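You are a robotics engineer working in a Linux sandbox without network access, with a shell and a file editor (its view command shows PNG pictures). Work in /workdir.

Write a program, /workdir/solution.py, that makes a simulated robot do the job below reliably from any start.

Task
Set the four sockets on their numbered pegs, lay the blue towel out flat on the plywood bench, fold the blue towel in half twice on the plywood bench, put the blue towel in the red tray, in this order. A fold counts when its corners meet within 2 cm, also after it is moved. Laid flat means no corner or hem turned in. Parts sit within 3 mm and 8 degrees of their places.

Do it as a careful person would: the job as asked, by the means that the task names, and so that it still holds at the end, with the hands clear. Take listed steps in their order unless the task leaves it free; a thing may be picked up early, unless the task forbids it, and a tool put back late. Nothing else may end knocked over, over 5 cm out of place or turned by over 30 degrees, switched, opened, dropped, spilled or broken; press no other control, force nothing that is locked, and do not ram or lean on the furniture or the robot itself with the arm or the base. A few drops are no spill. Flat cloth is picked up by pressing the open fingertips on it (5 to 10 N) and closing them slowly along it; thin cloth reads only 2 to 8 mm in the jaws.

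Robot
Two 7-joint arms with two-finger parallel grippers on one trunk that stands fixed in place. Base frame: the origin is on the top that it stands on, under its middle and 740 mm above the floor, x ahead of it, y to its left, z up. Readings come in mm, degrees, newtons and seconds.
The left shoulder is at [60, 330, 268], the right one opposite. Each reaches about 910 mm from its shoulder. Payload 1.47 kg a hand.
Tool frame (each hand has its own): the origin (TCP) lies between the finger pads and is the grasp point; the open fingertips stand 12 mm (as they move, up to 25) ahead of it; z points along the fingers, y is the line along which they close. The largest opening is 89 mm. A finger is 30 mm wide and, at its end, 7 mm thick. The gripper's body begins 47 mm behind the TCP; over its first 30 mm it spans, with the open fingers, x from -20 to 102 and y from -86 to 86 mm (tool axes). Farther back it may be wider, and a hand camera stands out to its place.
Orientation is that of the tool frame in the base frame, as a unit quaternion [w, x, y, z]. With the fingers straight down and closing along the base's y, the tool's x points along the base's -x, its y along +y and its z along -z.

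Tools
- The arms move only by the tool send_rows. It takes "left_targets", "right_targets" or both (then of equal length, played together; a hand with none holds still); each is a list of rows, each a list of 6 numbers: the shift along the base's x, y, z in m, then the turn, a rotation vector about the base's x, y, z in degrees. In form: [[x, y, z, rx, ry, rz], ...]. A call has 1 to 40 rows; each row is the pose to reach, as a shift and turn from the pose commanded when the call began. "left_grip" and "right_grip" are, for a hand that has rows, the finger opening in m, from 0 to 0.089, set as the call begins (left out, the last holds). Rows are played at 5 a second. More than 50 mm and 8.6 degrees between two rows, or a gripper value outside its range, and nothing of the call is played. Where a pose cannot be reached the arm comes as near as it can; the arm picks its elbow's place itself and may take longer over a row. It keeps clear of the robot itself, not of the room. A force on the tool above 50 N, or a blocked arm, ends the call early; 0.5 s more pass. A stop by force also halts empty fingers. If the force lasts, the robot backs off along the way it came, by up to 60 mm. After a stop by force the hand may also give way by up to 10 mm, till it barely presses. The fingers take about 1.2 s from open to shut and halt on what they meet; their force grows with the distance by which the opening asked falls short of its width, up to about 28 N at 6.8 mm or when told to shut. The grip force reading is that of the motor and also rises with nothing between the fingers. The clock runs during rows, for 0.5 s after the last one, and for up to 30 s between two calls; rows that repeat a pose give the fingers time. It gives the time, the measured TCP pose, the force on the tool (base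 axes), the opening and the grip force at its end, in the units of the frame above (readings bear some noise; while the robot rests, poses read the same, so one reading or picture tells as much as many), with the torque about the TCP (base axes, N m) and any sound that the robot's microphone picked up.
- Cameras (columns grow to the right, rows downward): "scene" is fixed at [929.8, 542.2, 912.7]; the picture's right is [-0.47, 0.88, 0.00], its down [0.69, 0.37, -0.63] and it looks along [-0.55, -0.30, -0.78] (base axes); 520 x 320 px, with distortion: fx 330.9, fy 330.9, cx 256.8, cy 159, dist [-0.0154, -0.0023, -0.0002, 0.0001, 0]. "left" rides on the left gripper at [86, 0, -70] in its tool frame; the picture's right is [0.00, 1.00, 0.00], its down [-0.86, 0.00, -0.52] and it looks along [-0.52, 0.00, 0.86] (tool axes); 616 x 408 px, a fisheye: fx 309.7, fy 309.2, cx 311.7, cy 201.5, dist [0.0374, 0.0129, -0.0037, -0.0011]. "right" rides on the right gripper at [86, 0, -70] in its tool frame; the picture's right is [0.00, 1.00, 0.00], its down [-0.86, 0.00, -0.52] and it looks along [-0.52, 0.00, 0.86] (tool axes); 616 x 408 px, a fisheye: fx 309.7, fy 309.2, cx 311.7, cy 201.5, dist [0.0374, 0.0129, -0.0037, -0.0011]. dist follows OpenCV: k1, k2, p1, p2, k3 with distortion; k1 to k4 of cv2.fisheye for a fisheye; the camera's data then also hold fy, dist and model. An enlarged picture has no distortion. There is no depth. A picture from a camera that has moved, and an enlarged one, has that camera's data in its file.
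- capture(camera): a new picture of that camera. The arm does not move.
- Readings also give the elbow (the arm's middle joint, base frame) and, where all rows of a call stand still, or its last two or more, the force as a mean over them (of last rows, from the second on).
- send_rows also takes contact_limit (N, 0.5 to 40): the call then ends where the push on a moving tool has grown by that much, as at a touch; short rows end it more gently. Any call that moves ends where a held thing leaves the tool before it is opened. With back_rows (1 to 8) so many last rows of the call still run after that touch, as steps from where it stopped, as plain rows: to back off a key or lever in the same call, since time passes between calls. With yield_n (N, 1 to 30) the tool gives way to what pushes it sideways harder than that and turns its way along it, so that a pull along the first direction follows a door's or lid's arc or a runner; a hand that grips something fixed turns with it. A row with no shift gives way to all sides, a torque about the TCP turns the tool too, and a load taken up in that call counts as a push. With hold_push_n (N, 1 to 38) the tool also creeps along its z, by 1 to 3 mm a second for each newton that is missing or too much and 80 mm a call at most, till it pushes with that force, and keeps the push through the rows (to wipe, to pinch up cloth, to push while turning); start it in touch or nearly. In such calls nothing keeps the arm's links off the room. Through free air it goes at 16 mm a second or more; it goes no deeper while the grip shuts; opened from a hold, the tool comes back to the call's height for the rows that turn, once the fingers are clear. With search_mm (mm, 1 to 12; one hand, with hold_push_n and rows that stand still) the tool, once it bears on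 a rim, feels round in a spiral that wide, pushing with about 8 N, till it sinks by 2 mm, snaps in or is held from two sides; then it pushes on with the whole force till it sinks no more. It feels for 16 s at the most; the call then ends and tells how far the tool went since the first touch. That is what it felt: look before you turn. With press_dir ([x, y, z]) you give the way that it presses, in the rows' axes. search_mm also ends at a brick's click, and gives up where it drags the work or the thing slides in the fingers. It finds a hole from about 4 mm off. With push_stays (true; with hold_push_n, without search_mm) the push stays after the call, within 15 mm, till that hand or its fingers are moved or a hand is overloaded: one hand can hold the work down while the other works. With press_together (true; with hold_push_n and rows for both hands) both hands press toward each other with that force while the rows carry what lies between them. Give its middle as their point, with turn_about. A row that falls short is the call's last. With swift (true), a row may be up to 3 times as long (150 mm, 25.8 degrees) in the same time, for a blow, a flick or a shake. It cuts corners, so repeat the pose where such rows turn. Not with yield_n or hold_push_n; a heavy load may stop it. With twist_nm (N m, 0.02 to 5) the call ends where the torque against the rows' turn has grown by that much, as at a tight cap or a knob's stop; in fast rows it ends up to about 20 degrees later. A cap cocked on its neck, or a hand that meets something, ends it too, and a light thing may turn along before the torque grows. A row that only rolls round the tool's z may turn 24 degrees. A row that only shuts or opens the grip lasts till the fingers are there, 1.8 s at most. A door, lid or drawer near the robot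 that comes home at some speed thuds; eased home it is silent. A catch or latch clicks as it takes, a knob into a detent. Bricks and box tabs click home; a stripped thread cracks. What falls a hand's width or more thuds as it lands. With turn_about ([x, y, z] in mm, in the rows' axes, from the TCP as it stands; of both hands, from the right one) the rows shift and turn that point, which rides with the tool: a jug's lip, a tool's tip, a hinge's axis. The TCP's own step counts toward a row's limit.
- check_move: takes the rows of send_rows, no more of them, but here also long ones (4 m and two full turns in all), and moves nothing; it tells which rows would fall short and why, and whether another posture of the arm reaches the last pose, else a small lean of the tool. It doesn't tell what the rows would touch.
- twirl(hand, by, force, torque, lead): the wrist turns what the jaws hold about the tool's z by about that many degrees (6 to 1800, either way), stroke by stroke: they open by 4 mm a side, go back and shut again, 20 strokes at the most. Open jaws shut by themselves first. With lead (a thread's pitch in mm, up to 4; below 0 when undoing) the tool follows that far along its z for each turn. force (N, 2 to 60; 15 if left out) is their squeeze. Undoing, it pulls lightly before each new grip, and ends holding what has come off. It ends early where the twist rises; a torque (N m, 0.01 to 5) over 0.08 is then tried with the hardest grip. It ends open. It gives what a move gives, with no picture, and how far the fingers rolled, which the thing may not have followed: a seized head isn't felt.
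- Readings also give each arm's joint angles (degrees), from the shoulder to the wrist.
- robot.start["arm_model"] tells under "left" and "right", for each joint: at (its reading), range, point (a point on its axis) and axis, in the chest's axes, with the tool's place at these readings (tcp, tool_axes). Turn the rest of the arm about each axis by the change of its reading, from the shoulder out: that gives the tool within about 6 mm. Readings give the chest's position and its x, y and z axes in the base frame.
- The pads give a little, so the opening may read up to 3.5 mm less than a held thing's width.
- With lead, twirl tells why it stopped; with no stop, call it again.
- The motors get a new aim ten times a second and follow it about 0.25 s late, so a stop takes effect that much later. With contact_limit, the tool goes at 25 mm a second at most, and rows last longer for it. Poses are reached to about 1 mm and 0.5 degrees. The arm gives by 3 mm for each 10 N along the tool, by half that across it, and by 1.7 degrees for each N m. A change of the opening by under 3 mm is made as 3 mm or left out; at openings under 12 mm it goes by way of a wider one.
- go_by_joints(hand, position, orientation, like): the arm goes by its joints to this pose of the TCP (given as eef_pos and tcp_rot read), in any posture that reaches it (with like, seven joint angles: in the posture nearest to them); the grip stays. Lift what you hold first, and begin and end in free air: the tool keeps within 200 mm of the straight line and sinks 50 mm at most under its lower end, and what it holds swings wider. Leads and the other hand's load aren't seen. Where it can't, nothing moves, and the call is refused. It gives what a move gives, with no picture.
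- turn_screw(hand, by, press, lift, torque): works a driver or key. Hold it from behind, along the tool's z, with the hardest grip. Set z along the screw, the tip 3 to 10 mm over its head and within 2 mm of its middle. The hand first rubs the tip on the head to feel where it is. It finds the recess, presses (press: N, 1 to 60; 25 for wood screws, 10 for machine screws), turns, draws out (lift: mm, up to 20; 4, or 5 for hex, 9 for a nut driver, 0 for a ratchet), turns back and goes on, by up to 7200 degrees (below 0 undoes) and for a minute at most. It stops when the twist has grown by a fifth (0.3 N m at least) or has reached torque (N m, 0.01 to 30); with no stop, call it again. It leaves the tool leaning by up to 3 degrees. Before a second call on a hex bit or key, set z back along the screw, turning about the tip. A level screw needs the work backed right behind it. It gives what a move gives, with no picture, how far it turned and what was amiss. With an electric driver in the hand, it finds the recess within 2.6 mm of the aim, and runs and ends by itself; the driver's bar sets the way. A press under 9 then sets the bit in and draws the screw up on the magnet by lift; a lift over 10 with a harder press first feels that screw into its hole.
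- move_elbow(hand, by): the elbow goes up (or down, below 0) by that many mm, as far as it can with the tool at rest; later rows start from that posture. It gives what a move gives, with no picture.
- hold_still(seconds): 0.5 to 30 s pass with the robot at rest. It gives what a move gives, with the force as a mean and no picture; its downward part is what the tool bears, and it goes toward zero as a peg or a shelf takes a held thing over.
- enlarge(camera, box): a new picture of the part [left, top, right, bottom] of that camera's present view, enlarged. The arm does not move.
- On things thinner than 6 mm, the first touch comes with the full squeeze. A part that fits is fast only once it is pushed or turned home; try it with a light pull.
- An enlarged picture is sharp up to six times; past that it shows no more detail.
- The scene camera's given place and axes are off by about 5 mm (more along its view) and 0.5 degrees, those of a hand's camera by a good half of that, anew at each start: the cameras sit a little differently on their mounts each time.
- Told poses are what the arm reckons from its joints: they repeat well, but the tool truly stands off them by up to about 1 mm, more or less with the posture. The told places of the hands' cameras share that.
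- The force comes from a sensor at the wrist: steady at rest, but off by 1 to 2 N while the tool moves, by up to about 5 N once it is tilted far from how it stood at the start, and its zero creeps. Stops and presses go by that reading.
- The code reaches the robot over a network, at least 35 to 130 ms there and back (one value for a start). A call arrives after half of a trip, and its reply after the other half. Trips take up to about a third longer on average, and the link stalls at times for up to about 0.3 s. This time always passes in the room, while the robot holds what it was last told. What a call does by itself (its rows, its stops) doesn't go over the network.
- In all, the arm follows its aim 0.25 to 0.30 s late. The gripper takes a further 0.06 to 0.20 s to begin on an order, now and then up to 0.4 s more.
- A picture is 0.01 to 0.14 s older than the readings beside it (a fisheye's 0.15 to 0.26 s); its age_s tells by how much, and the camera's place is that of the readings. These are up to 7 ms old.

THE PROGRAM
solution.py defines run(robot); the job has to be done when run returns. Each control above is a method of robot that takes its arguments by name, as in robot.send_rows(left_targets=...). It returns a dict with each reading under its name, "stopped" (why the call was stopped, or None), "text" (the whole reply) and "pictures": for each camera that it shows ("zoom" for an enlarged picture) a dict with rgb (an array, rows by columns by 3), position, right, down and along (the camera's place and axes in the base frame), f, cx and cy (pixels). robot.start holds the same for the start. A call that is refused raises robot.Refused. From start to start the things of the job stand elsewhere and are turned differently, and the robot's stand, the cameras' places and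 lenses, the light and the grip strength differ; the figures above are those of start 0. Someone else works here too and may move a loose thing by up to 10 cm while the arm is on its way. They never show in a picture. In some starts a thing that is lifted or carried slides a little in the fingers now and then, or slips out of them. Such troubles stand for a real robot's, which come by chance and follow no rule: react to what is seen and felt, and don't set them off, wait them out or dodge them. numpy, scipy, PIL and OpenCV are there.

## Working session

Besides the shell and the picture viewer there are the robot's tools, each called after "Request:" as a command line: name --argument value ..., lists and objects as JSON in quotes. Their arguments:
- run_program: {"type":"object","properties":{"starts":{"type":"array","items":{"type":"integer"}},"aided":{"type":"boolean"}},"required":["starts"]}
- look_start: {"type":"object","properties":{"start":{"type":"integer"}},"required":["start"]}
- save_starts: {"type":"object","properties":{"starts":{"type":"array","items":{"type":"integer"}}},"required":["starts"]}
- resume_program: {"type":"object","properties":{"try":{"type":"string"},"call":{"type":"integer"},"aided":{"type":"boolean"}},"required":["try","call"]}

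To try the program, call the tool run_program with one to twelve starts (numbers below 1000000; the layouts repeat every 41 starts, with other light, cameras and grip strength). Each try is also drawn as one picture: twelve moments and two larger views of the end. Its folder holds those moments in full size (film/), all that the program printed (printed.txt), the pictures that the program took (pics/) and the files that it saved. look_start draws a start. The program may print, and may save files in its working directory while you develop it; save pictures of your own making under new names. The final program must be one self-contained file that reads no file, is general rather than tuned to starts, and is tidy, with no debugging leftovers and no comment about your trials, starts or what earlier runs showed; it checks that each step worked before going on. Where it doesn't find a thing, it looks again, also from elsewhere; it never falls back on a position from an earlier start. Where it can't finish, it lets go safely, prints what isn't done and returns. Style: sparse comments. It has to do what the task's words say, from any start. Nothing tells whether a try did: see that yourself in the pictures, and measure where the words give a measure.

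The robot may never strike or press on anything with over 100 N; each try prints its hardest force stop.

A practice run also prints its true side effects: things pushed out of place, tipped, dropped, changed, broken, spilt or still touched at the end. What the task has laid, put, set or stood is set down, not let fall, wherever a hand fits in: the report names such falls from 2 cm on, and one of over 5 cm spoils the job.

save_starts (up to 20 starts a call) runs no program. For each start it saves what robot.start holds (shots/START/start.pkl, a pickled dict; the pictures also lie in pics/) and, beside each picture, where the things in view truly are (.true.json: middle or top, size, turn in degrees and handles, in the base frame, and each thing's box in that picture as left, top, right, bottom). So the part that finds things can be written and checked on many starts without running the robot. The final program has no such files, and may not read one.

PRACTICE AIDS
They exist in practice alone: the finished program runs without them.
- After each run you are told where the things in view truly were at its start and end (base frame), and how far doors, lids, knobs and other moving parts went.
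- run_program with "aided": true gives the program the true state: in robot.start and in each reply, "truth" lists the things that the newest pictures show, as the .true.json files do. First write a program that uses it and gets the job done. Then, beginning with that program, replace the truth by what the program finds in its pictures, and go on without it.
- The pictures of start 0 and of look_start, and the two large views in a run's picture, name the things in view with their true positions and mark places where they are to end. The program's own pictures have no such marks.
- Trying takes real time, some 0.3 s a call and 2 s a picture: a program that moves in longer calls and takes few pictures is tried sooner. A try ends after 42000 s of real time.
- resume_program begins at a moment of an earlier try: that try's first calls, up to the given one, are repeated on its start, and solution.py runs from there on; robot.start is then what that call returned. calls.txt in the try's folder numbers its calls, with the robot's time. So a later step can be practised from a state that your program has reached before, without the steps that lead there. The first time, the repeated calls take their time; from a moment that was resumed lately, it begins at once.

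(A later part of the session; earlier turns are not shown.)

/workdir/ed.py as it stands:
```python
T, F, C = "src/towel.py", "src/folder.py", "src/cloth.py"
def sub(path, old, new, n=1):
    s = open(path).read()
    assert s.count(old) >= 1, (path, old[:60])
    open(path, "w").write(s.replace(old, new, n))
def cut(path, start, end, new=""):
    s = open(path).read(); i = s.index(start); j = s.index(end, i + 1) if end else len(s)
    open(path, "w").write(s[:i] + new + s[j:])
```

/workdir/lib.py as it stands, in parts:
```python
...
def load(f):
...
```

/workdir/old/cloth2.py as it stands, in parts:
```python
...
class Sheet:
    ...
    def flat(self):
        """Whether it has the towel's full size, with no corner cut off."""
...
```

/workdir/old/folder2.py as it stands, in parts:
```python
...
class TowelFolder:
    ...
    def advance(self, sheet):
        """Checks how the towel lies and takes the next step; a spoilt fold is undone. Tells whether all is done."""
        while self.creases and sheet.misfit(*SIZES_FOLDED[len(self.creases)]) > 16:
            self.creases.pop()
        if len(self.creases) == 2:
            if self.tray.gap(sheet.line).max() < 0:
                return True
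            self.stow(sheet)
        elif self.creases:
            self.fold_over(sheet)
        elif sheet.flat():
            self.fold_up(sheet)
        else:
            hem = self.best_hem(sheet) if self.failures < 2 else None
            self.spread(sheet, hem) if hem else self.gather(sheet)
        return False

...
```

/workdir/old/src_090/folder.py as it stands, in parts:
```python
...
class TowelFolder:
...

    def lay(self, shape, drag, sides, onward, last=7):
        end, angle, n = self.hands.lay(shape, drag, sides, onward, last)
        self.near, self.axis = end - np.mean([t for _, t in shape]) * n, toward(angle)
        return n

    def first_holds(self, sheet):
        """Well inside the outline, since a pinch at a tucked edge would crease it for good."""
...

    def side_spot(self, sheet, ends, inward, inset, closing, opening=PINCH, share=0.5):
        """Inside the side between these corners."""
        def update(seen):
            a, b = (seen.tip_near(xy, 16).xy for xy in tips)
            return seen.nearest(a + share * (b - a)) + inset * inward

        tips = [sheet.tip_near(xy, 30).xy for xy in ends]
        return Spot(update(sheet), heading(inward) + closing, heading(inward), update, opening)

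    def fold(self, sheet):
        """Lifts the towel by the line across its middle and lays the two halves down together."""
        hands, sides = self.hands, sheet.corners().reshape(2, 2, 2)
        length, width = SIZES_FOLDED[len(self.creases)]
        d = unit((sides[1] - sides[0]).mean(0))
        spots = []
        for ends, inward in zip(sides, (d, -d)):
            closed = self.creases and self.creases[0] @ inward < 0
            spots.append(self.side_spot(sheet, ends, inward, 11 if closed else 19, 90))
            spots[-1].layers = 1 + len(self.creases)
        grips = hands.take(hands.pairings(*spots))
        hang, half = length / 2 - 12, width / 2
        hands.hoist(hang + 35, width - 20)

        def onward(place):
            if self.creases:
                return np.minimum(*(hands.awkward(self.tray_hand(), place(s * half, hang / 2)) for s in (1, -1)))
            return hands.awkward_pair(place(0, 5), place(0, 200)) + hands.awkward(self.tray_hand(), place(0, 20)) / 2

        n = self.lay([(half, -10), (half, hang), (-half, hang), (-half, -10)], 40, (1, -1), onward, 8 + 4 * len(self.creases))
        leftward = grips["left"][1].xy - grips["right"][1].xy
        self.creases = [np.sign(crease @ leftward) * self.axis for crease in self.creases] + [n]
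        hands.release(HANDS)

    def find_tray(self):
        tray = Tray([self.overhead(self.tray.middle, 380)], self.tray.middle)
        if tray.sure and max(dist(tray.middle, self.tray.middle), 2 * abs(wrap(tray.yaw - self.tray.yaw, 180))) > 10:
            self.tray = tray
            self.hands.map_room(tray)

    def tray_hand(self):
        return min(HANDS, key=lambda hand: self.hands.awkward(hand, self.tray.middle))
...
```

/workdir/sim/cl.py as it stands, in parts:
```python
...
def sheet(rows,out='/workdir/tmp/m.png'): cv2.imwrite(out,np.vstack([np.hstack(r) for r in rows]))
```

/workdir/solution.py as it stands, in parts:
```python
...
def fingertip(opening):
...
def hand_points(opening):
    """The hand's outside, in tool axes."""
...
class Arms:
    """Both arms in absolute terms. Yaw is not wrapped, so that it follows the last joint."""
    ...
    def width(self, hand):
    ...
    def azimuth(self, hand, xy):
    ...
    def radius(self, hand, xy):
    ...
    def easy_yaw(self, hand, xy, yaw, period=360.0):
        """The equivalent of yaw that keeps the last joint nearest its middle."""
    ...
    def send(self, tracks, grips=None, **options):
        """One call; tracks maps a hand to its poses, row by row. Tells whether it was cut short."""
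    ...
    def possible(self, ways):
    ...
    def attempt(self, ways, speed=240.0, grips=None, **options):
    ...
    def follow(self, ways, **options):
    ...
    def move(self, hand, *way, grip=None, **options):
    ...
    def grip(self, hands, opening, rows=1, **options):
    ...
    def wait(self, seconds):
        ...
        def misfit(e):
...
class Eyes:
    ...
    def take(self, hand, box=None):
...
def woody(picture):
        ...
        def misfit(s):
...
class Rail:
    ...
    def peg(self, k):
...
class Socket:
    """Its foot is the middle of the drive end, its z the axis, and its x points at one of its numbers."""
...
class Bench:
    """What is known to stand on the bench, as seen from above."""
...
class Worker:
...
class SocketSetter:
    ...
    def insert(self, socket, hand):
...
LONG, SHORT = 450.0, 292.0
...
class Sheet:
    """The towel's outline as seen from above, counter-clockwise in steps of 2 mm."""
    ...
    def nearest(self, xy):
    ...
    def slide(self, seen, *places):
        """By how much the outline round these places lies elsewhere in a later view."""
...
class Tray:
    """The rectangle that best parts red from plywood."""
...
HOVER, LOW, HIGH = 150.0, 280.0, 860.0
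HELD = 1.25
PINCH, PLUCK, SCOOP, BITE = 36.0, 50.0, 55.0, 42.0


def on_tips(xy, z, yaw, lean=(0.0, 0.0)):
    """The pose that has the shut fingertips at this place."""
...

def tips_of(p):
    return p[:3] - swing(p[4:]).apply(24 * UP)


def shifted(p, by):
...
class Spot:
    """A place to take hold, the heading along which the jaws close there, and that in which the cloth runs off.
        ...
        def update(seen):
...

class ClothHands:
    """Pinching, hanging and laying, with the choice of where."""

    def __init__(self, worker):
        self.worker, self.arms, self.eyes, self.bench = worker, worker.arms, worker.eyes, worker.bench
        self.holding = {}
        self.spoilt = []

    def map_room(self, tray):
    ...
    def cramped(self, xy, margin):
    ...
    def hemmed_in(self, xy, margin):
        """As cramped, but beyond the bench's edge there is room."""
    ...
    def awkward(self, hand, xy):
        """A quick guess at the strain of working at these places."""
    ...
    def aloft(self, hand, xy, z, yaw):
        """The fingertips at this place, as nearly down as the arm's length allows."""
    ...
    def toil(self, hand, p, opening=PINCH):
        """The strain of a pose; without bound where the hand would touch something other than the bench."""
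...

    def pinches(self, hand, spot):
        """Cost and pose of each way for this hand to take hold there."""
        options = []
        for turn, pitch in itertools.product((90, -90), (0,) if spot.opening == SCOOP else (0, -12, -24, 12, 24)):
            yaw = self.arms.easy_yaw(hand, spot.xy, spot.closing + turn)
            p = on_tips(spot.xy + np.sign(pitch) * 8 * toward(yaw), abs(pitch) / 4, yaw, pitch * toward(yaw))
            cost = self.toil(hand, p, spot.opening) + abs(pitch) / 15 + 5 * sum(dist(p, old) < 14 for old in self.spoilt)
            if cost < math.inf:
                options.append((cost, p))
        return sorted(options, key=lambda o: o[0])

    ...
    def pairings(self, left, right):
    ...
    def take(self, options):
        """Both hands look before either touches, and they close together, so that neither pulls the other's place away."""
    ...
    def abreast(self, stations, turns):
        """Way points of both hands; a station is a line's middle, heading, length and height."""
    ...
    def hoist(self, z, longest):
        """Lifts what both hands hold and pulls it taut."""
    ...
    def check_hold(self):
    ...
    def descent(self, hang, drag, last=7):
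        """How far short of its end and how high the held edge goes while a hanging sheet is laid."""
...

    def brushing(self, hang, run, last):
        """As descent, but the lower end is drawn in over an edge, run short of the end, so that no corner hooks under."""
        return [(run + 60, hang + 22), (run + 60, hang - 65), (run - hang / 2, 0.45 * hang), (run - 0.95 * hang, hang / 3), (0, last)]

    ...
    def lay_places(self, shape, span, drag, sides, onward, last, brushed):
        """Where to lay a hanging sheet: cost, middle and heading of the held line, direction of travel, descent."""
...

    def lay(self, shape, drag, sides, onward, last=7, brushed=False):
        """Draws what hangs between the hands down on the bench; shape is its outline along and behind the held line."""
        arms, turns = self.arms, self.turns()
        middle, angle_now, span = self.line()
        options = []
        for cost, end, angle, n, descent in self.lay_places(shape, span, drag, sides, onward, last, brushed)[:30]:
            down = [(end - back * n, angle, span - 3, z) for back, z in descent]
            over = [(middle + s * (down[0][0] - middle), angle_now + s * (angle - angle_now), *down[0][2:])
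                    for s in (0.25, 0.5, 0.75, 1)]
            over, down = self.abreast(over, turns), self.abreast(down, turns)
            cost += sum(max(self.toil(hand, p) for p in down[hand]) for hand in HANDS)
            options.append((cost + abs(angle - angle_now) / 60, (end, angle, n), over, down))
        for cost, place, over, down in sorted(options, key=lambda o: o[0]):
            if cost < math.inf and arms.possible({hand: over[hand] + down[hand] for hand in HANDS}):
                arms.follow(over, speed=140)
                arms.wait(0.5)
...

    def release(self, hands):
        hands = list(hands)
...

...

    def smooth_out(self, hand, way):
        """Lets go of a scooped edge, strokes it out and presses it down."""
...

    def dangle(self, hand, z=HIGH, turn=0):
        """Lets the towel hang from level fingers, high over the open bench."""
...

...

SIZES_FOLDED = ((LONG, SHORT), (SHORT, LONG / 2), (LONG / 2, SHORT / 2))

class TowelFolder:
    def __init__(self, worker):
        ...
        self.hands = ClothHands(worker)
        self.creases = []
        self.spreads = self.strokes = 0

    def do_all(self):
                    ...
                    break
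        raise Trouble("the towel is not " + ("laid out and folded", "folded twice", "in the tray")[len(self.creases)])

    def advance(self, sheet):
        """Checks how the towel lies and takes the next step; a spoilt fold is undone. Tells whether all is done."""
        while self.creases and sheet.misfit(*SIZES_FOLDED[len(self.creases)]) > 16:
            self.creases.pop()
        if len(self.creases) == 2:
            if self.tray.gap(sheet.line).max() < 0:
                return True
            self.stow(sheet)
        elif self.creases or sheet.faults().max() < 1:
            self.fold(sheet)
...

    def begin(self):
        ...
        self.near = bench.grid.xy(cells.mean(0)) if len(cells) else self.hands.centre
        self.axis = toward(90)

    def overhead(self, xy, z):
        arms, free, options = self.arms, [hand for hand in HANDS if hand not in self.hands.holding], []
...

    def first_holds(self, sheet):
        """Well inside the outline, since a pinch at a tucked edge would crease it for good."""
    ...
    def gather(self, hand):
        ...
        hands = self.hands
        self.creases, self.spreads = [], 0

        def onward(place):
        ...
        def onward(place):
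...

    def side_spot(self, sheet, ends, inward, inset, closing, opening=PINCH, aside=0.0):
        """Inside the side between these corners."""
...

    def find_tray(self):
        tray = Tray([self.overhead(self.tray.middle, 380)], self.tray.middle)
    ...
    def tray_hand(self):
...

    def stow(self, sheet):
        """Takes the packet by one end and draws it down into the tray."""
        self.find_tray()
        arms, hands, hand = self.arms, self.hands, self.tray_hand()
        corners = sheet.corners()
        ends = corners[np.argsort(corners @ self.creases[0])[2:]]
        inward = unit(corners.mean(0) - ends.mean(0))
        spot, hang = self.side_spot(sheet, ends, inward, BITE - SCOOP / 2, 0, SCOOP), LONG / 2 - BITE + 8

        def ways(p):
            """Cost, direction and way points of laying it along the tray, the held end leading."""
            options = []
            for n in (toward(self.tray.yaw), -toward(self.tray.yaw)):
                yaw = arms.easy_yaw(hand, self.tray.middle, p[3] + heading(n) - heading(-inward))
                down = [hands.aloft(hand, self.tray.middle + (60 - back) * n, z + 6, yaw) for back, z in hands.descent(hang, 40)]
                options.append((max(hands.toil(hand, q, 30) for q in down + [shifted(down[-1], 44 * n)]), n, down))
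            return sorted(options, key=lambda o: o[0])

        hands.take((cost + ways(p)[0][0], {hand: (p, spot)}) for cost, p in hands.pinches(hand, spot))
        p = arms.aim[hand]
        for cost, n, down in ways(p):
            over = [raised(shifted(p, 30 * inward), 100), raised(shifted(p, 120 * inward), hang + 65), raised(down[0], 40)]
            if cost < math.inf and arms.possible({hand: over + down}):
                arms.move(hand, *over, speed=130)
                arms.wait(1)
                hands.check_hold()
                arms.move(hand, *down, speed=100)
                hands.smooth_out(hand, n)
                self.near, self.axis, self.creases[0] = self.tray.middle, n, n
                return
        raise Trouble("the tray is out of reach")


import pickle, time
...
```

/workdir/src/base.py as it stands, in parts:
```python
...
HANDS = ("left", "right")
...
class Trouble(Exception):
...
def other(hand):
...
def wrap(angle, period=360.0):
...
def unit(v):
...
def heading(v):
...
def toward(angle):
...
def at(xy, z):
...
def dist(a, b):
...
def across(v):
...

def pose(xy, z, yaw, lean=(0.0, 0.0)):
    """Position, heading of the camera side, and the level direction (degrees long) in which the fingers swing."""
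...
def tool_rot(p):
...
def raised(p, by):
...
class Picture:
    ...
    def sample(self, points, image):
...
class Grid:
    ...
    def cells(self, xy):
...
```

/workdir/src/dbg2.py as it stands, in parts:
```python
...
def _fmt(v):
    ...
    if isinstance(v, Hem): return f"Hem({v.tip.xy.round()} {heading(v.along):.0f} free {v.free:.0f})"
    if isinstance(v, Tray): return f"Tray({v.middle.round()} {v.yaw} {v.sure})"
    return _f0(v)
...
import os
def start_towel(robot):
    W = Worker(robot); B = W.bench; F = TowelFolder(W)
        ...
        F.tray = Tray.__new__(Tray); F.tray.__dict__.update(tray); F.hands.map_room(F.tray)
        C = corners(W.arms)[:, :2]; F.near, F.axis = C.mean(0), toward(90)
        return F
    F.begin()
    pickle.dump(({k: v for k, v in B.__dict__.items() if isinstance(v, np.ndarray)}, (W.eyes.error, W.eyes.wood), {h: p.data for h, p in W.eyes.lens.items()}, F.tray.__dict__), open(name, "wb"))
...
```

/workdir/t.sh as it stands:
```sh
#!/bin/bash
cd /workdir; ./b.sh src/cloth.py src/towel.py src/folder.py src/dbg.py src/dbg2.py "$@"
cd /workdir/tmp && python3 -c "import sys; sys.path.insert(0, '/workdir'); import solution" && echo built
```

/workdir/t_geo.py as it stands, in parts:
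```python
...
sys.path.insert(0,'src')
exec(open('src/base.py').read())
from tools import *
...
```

View /workdir/tmp/m.png

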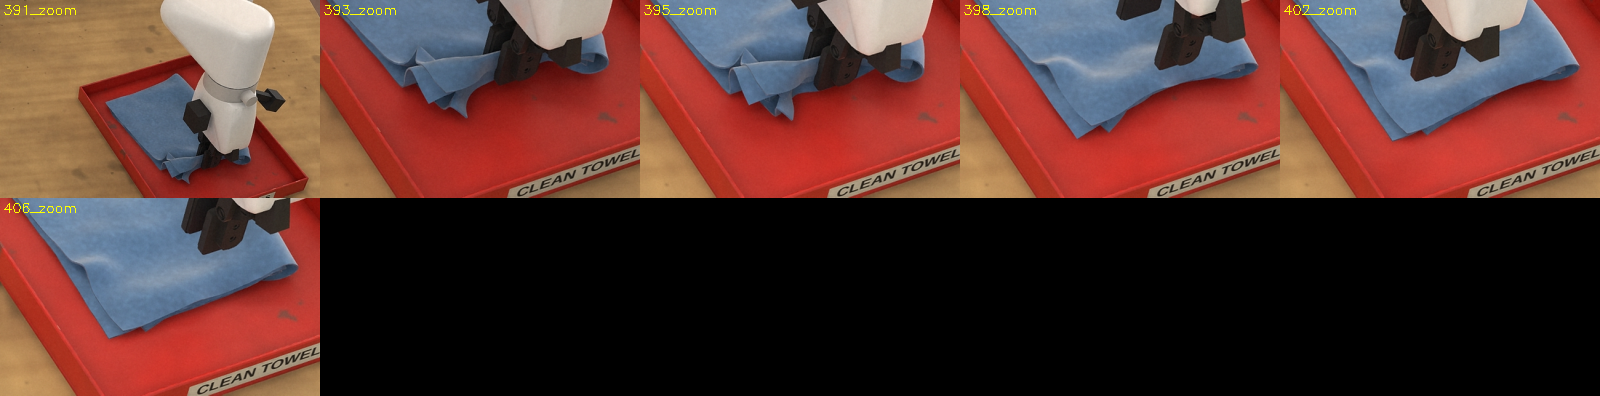

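```bash
cd /workdir && python3 - <<'E'
from ed import *
cut(T, "    def brushing(self", "    def release(self", '''    def lay_places(self, shape, drag, sides, onward, last):
        """Where to lay a hanging sheet; shape is its outline along and behind the held line."""
        cover = np.linspace(np.linspace(shape[0], shape[1], 5), np.linspace(shape[3], shape[2], 5), 6).reshape(-1, 2)
        hang, span = cover[:, 1].max(), self.line()[2]
        for angle, side in itertools.product(range(0, 181, 10), sides):
            e = toward(angle)
            n = side * across(e)

            def place(s, t):
                return self.cells + s * e - t * n

            cost = np.max([self.cramped(place(s, t), 40) + self.hemmed_in(place(s, t + drag), 10) / 3 for s, t in cover], 0)
            cost[cost > 40] = math.inf
            for back, weight in ((0, 1), (hang + drag + 45, 0.15)):
                cost += weight * (self.awkward("left", place(span / 2, back)) + self.awkward("right", place(-span / 2, back)))
            cost += 2 * (1 - e[1]) ** 4 + onward(place)
            for _ in range(2):
                best = int(np.argmin(cost))
                yield cost[best], Landing(self.cells[best], angle, n, self.descent(hang, drag, last))
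                cost = cost + 99 * (np.linalg.norm(self.cells - self.cells[best], axis=1) < 35)

    def lay(self, places):
        """Draws what hangs between the hands down on the bench, at the cheapest of these landings that works."""
        arms, turns = self.arms, self.turns()
        middle, angle, span = self.line()
        options = []
        for cost, place in cheapest(places, 30):
            down = [(place.end - back * place.n, place.angle, span - 3, z) for back, z in place.descent]
            over = [(middle + s * (down[0][0] - middle), angle + s * (place.angle - angle), *down[0][2:]) for s in (0.25, 0.5, 0.75, 1)]
            over, down = self.abreast(over, turns), self.abreast(down, turns)
            cost += sum(max(self.toil(hand, p) for p in down[hand]) for hand in HANDS)
            options.append((cost + abs(place.angle - angle) / 60, place, over, down))
        for _, place, over, down in cheapest(options):
            if arms.possible({hand: over[hand] + down[hand] for hand in HANDS}):
                arms.follow(over, speed=140)
                arms.wait(0.5)
                self.check_hold()
                arms.follow(down, speed=110)
                return place
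        raise Trouble("there is no room for the towel")

''')
sub("src/base.py", "def pose(xy", '''def cheapest(options, most=None):
    """Those whose cost, which comes first in each, is finite, in its order."""
    return sorted((option for option in options if option[0] < math.inf), key=lambda option: option[0])[:most]


def pose(xy''')
sub(T, "class ClothHands:", '''class Landing:
    """Where the middle of a held line ends, its heading, its way of travel, and how far back and how high it goes till then."""

    def __init__(self, end, angle, n, descent):
        self.end, self.angle, self.n, self.descent = end, angle, n, descent


class Overhang(Landing):
    """The doubled towel, drawn in over the bench's edge so that no corner hooks under, till one pair of corners juts out.

    There a hand can take both layers by their faces. The other, the keeper, still holds that end of the fold."""

    def __init__(self, edge, inward, skew):
        n, hang = toward(heading(inward) - skew), LONG / 2 - 12
        self.edge, self.inward, self.skew, self.sense = edge, inward, skew, np.sign(skew)
        self.out = -self.sense * across(n)
        self.keeper = "left" if self.out[1] > 0 else "right"
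        self.near = edge - (41 + abs(skew) / 6) * inward
        self.far = self.near - SHORT * self.out
        start = hang + 115
        super().__init__((self.near + self.far) / 2 + (hang - 3) * n, heading(self.out) % 180, n,
                         [(start, hang + 22), (start, hang - 65), (160, 95), (65, 70), (0, 8)])
        self.holds = [self.end + s * (SHORT / 2 - 19) * self.out for s in (1, -1)]

    @staticmethod
    def arc(a, b, angle):
        c, s = toward(angle)
        return a + (1 - c) / 2 * (b - a), 14 + 0.4 * dist(a, b) * s

    def keeping(self, yaw, tilt):
        """The keeper's way when this half is turned over."""
        return [on_tips(*self.arc(*self.holds, angle), yaw - self.sense * angle, -tilt * toward(angle)[1] * self.n) for angle in TURN]

    def taking(self, arms):
        """For each way of the other hand: cost, place of its lower fingertip, poses that bring it there, way over."""
        tip, goal = self.near + 21 * self.n - 19 * self.out, self.far + 21 * self.n + 27 * self.out
        for lean, slant, camera in itertools.product((58, 45), (10, -10, 30), (0, 180)):
            yaw = arms.easy_yaw(other(self.keeper), self.near, heading(self.n) + camera)
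            attitudes = [(yaw + self.sense * (angle - 90) * (1 - slant / 90),
                          lean * toward(heading(self.n) + self.sense * slant * toward(angle)[1])) for angle in (0, *TURN)]
            low = max(-48, 16 - 84 * toward(lean)[1])
            under = [on_lower_tip(tip - back * self.inward, z, 84, *attitudes[0]) for back, z in ((50, 70), (50, low), (-3, low), (0, 6))]
            points = under[2][:3] + tool_rot(under[2]).apply(hand_points(84))
            if not (((points[:, :2] - self.edge) @ self.inward > -4) & (points[:, 2] < 6)).any():
                over = [on_tips(*self.arc(tip, goal, angle), *attitude) for angle, attitude in zip(TURN, attitudes[1:])]
                yield (58 - lean) / 8 + abs(slant - 10) / 15, tip, under, over


class ClothHands:''')
sub(T, "def tips_of(p):", '''def on_lower_tip(xy, z, opening, yaw, lean):
    p = pose(xy, z, yaw, lean)
    rot = tool_rot(p)
    p[:3] += rot.apply([0, np.sign(rot.apply([0, 1, 0])[2]) * opening / 2, -fingertip(opening)])
    return p


def tips_of(p):''')
sub(T, "HELD = 1.25\n", "HELD = 1.25\nTURN = range(30, 181, 30)\n")
cut(T, "    def smooth_out(self", "    def dangle(self", '''    def turn_over(self, place):
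        """Takes the jutting corners from below and above, and with both hands turns their half over onto the other."""
        arms, keeper, hand = self.arms, place.keeper, other(place.keeper)
        options = cheapest((cost + self.worst(hand, under + over), tip, under, over) for cost, tip, under, over in place.taking(arms))
        for (_, tip, under, over), tilt in itertools.product(options, (35, 15, 0)):
            keeping = place.keeping(arms.aim[keeper][3], tilt)
            if arms.possible({hand: under + over, keeper: [arms.aim[keeper]] * len(under) + keeping}):
                break
        else:
            raise Trouble("the corners are out of reach")
        arms.move(hand, *under[:2], grip=84)
        arms.move(hand, *under[2:], contact_limit=6)
        for opening in (62, 40, 20, 0):
            arms.send({hand: [on_lower_tip(tip, 6, opening, under[0][3], under[0][4:])]}, {hand: opening})
        if arms.width(hand) < HELD:
            arms.move(hand, under[0], grip=84)
            raise Trouble("the corners were missed")
        self.holding[hand] = Spot(tip, 0)
        arms.follow({hand: over, keeper: keeping}, speed=100)
        self.check_hold()
        del self.holding[hand]
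        p = on_lower_tip(tips_of(over[-1]), 14, 24, over[-1][3], over[-1][4:])
        arms.send({hand: [p]}, {hand: 24})
        p = shifted(p, -45 * unit(p[4:]))
        arms.move(hand, p, speed=60)
        arms.move(hand, raised(p, 100))
        self.release([keeper])

    def pat_down(self, hand, places):
        """Lets go of a scooped edge and presses it flat."""
        arms, p = self.arms, self.arms.aim[hand]
        del self.holding[hand]
        arms.grip(hand, 40)
        arms.move(hand, raised(p, 40))
        for by in places:
            arms.move(hand, raised(shifted(p, by), 32), grip=12)
            arms.attempt({hand: [raised(arms.aim[hand], -45)]}, contact_limit=6)
            arms.move(hand, raised(arms.aim[hand], 50))

''')
sub(T, "    def pinches(self", '''    def worst(self, hand, poses):
        return max(self.toil(hand, p) for p in poses)

    def pinches(self''')
sub(T, "cost += sum(max(self.toil(hand, p) for p in down[hand]) for hand in HANDS)", "cost += sum(self.worst(hand, down[hand]) for hand in HANDS)")
cut(F, "    def side_spot(self", "    def find_tray(self", '''    def side_spot(self, sheet, ends, inward, inset, closing, opening=PINCH, share=0.5):
        """Inside the side between these corners."""
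        xy = sheet.nearest(ends[0] + share * (ends[1] - ends[0])) + inset * inward
        return Spot(xy, heading(inward) + closing, heading(inward), lambda seen: xy + sheet.slide(seen, xy, *ends), opening)

    def overhangs(self):
        """Cost and landing for the places along the bench's free sides where both folds can be made."""
        arms, hands, corners = self.arms, self.hands, self.bench.corners
        for a, b in zip(corners, np.roll(corners, -1, 0)):
            inward = unit(2 * corners.mean(0) - a - b)
            for edge, skew in itertools.product(np.linspace(a, b, int(dist(a, b) / 25)), (15, -15, 22, -22, 33, -33, 45, -45)):
                place = Overhang(edge + 10 * inward, inward, skew)
                hand, hems = other(place.keeper), np.linspace(place.near, place.far, 7)
                cost = hands.hemmed_in(np.linspace(hems - 90 * place.n, hems + LONG / 2 * place.n, 7), 45).max() + abs(skew) / 10
                if cost < 16 and arms.radius(hand, place.near) < 720 and arms.radius(place.keeper, place.near) < 800:
                    for h, xy in zip((place.keeper, place.keeper, hand), place.holds + place.holds[1:]):
                        cost += hands.toil(h, on_tips(xy, 8, arms.azimuth(h, xy)))
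                    if cost < math.inf:
                        yield cost + min((more + hands.worst(hand, [under[1], over[2], over[-1]])
                                          for more, _, under, over in place.taking(arms)), default=math.inf), place

    def find_edge(self, place):
        """How much farther in the bench's edge lies than was thought."""
        picture = self.overhead(place.edge + 70 * place.inward, 300)
        line = at(place.edge, 0) + np.outer(np.arange(-120, 121, 4), at(across(place.inward), 0))
        points = line + np.arange(-30, 31)[:, None, None] * at(place.inward, 0)
        wood = picture.sample(points, woody(picture).astype(np.float32)).mean(1)
        return (ndimage.gaussian_filter1d(wood, 2, order=1).argmax() - 30) * place.inward

    def plan_folds(self):
        places = cheapest(self.overhangs(), 20)
        if not places:
            raise Trouble("there is no room to fold the towel")
        shift, side = self.find_edge(places[0][1]), places[0][1].inward
        self.fold_places = [(cost, Overhang(p.edge + shift, side, p.skew)) for cost, p in places if p.inward is side]

    def twist(self, place, turns):
        """The cost to the last joints of folding there, if the hands are turned so against the line between them."""
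        keeper, yaws = place.keeper, {hand: place.angle + turns[hand] for hand in HANDS}
        return sum((abs(yaw - self.arms.azimuth(hand, xy)) / 100) ** 6 for hand, yaw, xy in (
            (keeper, yaws[keeper], place.holds[0]), (keeper, yaws[keeper] - 180 * place.sense, place.holds[1]),
            (other(keeper), yaws[other(keeper)], place.holds[1])))

    def fold(self, sheet):
        """Lifts the towel by the line across its middle, lays the two halves down together and folds that across."""
        hands, options = self.hands, []
        for sides in itertools.permutations(sheet.corners().reshape(2, 2, 2)):
            leftward = unit((sides[0] - sides[1]).mean(0))
            spots = [self.side_spot(sheet, ends, inward, 19, 90) for ends, inward in zip(sides, (-leftward, leftward))]
            for cost, grips in cheapest(hands.pairings(*spots), 40):
                turns = {hand: p[3] - 90 - wrap(heading(leftward) - 90) for hand, (p, _) in grips.items()}
                options.append((cost + min(more + self.twist(place, turns) for more, place in self.fold_places), grips))
        hands.take(options)
        hands.hoist(LONG / 2 + 23, SHORT - 20)
        place = hands.lay((cost + self.twist(place, hands.turns()), place) for cost, place in self.fold_places)
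        place.holds = [tips_of(self.arms.aim[hand])[:2] for hand in (place.keeper, other(place.keeper))]
        self.near, self.axis = (place.end + place.far) / 2, place.out
        hands.release([other(place.keeper)])
        self.find_pairs(place)
        hands.turn_over(place)
        self.axis, self.loose = place.n, unit(place.far - place.end)

    def find_pairs(self, place):
        """Where the doubled towel's corners really are; the jutting ones droop."""
        picture = self.overhead(place.near - 80 * place.out + 30 * place.n, 260)
        near, far = (max(Sheet(self.bench, [picture], self.near, z, 330, 1.0).line, key=lambda xy: xy @ (way - place.n))
                     for z, way in ((-20, place.out), (2, -place.out)))
        if dist(near, place.near) > 25 or dist(far, place.far) > 25:
            raise Trouble("the first fold does not lie true")
        place.near, place.far = near - 6 * place.inward, far - 2 * place.n

''')
cut(F, "    def stow(self", None, '''    def stow(self, sheet):
        """Takes the packet by the end with the four corners, so that they stay together, and draws it down into the tray."""
        self.find_tray()
        arms, hands, hand = self.arms, self.hands, self.tray_hand()
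        corners = sheet.corners()
        k = np.argmax(corners @ self.loose)
        ends = corners[[k, 3 - k]]
        inward = unit(corners.mean(0) - ends.mean(0))
        sense = np.sign((ends[0] - ends[1]) @ across(-inward))
        spot, hang = self.side_spot(sheet, ends, inward, BITE - SCOOP / 2, 0, SCOOP, SHARE), LONG / 2 - BITE + 8

        def ways(p):
            """Cost, direction and way points of laying it along the tray, the held end leading."""
            for n in (toward(self.tray.yaw), -toward(self.tray.yaw)):
                yaw = arms.easy_yaw(hand, self.tray.middle, p[3] + heading(n) - heading(-inward))
                end = self.tray.middle + 70 * n + (0.5 - SHARE) * SHORT / 2 * sense * across(n)
                down = [hands.aloft(hand, end - back * n, z + 6, yaw) for back, z in hands.descent(hang, 40, 4)]
                yield hands.worst(hand, down), n, down

        hands.take((cost + min(way[0] for way in ways(p)), {hand: (p, spot)}) for cost, p in hands.pinches(hand, spot))
        p = arms.aim[hand]
        for _, n, down in cheapest(ways(p)):
            over = [raised(shifted(p, 30 * inward), 100), raised(shifted(p, 120 * inward), hang + 65), raised(down[0], 40)]
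            if arms.possible({hand: over + down}):
                arms.move(hand, *over, speed=130)
                arms.wait(1)
                hands.check_hold()
                arms.move(hand, *down, speed=100)
                self.near, self.axis, self.loose = self.tray.middle, n, n + sense * across(n)
                hands.pat_down(hand, [10 * n + (SHARE * SHORT / 2 - 22) * sense * across(n)])
                return
        raise Trouble("the tray is out of reach")
''')
sub(F, "SIZES_FOLDED = ((LONG, SHORT), (SHORT, LONG / 2), (LONG / 2, SHORT / 2))", "SHARE = 0.38")
sub(F, "        self.creases = []\n", "        self.loose = None\n")
sub(F, '''("laid out and folded", "folded twice", "in the tray")[len(self.creases)])''', '''("laid out and folded" if self.loose is None else "in the tray"))''')
cut(F, "        while self.creases and", "            if self.tray.gap", '''        if sheet.misfit(LONG / 2, SHORT / 2) > 18:
            self.loose = None
        if self.loose is not None:
''')
sub(F, "elif self.creases or sheet", "elif sheet")
sub(F, "        self.axis = toward(90)\n", "        self.axis = toward(90)\n        self.plan_folds()\n")
cut(F, "    def lay(self", "    def first_holds", '''    def lay(self, shape, drag, sides, onward, last=7):
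        place = self.hands.lay(self.hands.lay_places(shape, drag, sides, onward, last))
        self.near, self.axis = place.end - np.mean([t for _, t in shape]) * place.n, toward(place.angle)
        return place.n

''')
sub(F, "self.creases, self.spreads = [], 0", "self.loose, self.spreads = None, 0")
sub("src/dbg2.py", "F.near, F.axis = C.mean(0), toward(90)\n", "F.near, F.axis = C.mean(0), toward(90)\n        if plan: F.plan_folds()\n")
sub("src/dbg2.py", "def start_towel(robot):", "def start_towel(robot, plan=True):")
sub("src/dbg2.py", "    if isinstance(v, Tray)", '''    if isinstance(v, Overhang): return f"Over({v.keeper} skew {v.skew} edge {v.edge.round()} near {v.near.round()} far {v.far.round()})"
    if isinstance(v, Landing): return f"Land({v.end.round()} {v.angle} n {v.n.round(1)})"
    if isinstance(v, Tray)''')
E
cat > tmp/off.py <<'E'
import sys,glob,pickle,time; sys.path.insert(0,'/workdir')
from solution import *
def folder(f):
    bench, eyes, lens, tray = pickle.load(open(f, "rb"))
    A=Arms.__new__(Arms); A.shoulder={'left':np.array([60,330,268.]),'right':np.array([60,-330,268.])}; A.now={'t':0}
    W=Worker.__new__(Worker); W.arms=A; W.eyes=None; W.bench=B=Bench(); B.__dict__.update(bench)
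    c=B.corners.mean(0); yaw=45 if c[1]>200 else 90 if c[1]>-100 else -90; e=toward(yaw)
    B.rail=Rail(c-402*e-140*across(e),yaw+90); B.sockets={k: Socket(k, at(B.rail.peg(k), 12)) for k in range(4)}
    F=TowelFolder(W); F.tray=Tray.__new__(Tray); F.tray.__dict__.update(tray); F.hands.map_room(F.tray); return F
if __name__=='__main__':
  for f in sorted(glob.glob('/workdir/tmp/state*')):
    F=folder(f); t=time.time(); P=cheapest(F.overhangs()); print(f[19:],F.tray.middle.round(),len(P),round(time.time()-t,1))
    for c,p in P[:4]: print('  ',round(c,1),p.keeper,p.skew,p.near.round(),p.end.round(),[(round(m+F.hands.worst(other(p.keeper),u+o),1),u[0][3:].round()) for m,_,u,o in cheapest(p.taking(F.arms)) if F.hands.worst(other(p.keeper),u+o)<99][:2])
E
cd tmp && python3 -c "import os; os.system('cd ..; ./t.sh')" && python3 off.py
```

```text
built
600_865_784.pkl [195. 534.] 39 0.8
   9.2 right -45 [544.  36.] [292.  -9.] [(np.float64(6.8), array([145., -41., -41.])), (np.float64(4.9), array([125., -32., -32.]))]
   9.2 right -33 [542. -15.] [286.  -7.] [(np.float64(5.9), array([113., -38., -25.])), (np.float64(8.6), array([133., -38., -25.]))]
   9.3 right -45 [544.  11.] [292. -34.] [(np.float64(4.9), array([125., -32., -32.]))]
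   9.4 right -33 [542.  11.] [286.  19.] [(np.float64(5.4), array([113., -38., -25.])), (np.float64(7.9), array([133., -38., -25.]))]
635_-657_1002.pkl [ 207. -668.] 0 0.1
929_542_912.pkl [542. 452.] 31 0.8
   4.8 left 15 [550. -78.] [318.  31.] [(np.float64(3.5), array([-140.,  -29.,   50.])), (np.float64(5.5), array([-160.,  -29.,   50.]))]
   4.9 left 15 [568. -60.] [336.  49.] [(np.float64(3.6), array([-140.,  -29.,   50.])), (np.float64(5.5), array([-160.,  -29.,   50.]))]
   5.1 left 15 [586. -41.] [354.  67.] [(np.float64(3.7), array([-140.,  -29.,   50.])), (np.float64(5.8), array([-160.,  -29.,   50.]))]
   5.5 left 22 [551. -78.] [334.  58.] [(np.float64(3.5), array([-147.,  -23.,   53.])), (np.float64(5.5), array([-167.,  -23.,   53.]))]
931_-589_1111.pkl [601. 401.] 29 0.8
   4.8 left 15 [551. -77.] [319.  32.] [(np.float64(3.5), array([-140.,  -29.,   50.])), (np.float64(5.5), array([-160.,  -29.,   50.]))]
   4.9 left 15 [569. -58.] [338.  50.] [(np.float64(3.6), array([-140.,  -29.,   50.])), (np.float64(5.6), array([-160.,  -29.,   50.]))]
   5.1 left 15 [587. -40.] [356.  69.] [(np.float64(3.7), array([-140.,  -29.,   50.])), (np.float64(5.8), array([-160.,  -29.,   50.]))]
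   5.5 left 22 [552. -77.] [335.  59.] [(np.float64(3.5), array([-147.,  -23.,   53.])), (np.float64(5.5), array([-167.,  -23.,   53.]))]
972_-472_673.pkl [627. 455.] 31 0.8
   4.8 left 15 [552. -75.] [321.  34.] [(np.float64(3.5), array([-140.,  -29.,   50.])), (np.float64(5.5), array([-160.,  -29.,   50.]))]
   4.9 left 15 [570. -57.] [339.  52.] [(np.float64(3.6), array([-140.,  -29.,   50.])), (np.float64(5.6), array([-160.,  -29.,   50.]))]
   5.1 left 15 [588. -39.] [357.  70.] [(np.float64(3.7), array([-140.,  -29.,   50.])), (np.float64(5.9), array([-160.,  -29.,   50.]))]
   5.5 left 22 [553. -76.] [337.  60.] [(np.float64(3.5), array([-147.,  -23.,   53.])), (np.float64(5.5), array([-167.,  -23.,   53.]))]
982_377_781.pkl [255. 543.] 43 0.8
   9.1 right -33 [542.  -6.] [286.   2.] [(np.float64(5.7), array([113., -38., -25.])), (np.float64(8.4), array([133., -38., -25.]))]
   9.2 right -45 [544.  46.] [292.   0.] [(np.float64(6.7), array([145., -41., -41.])), (np.float64(4.8), array([125., -32., -32.]))]
   9.3 right -45 [544.  20.] [292. -25.] [(np.float64(7.1), array([145., -41., -41.])), (np.float64(4.9), array([125., -32., -32.]))]
   9.4 right -45 [544.  -6.] [292. -51.] [(np.float64(5.0), array([125., -32., -32.]))]
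```

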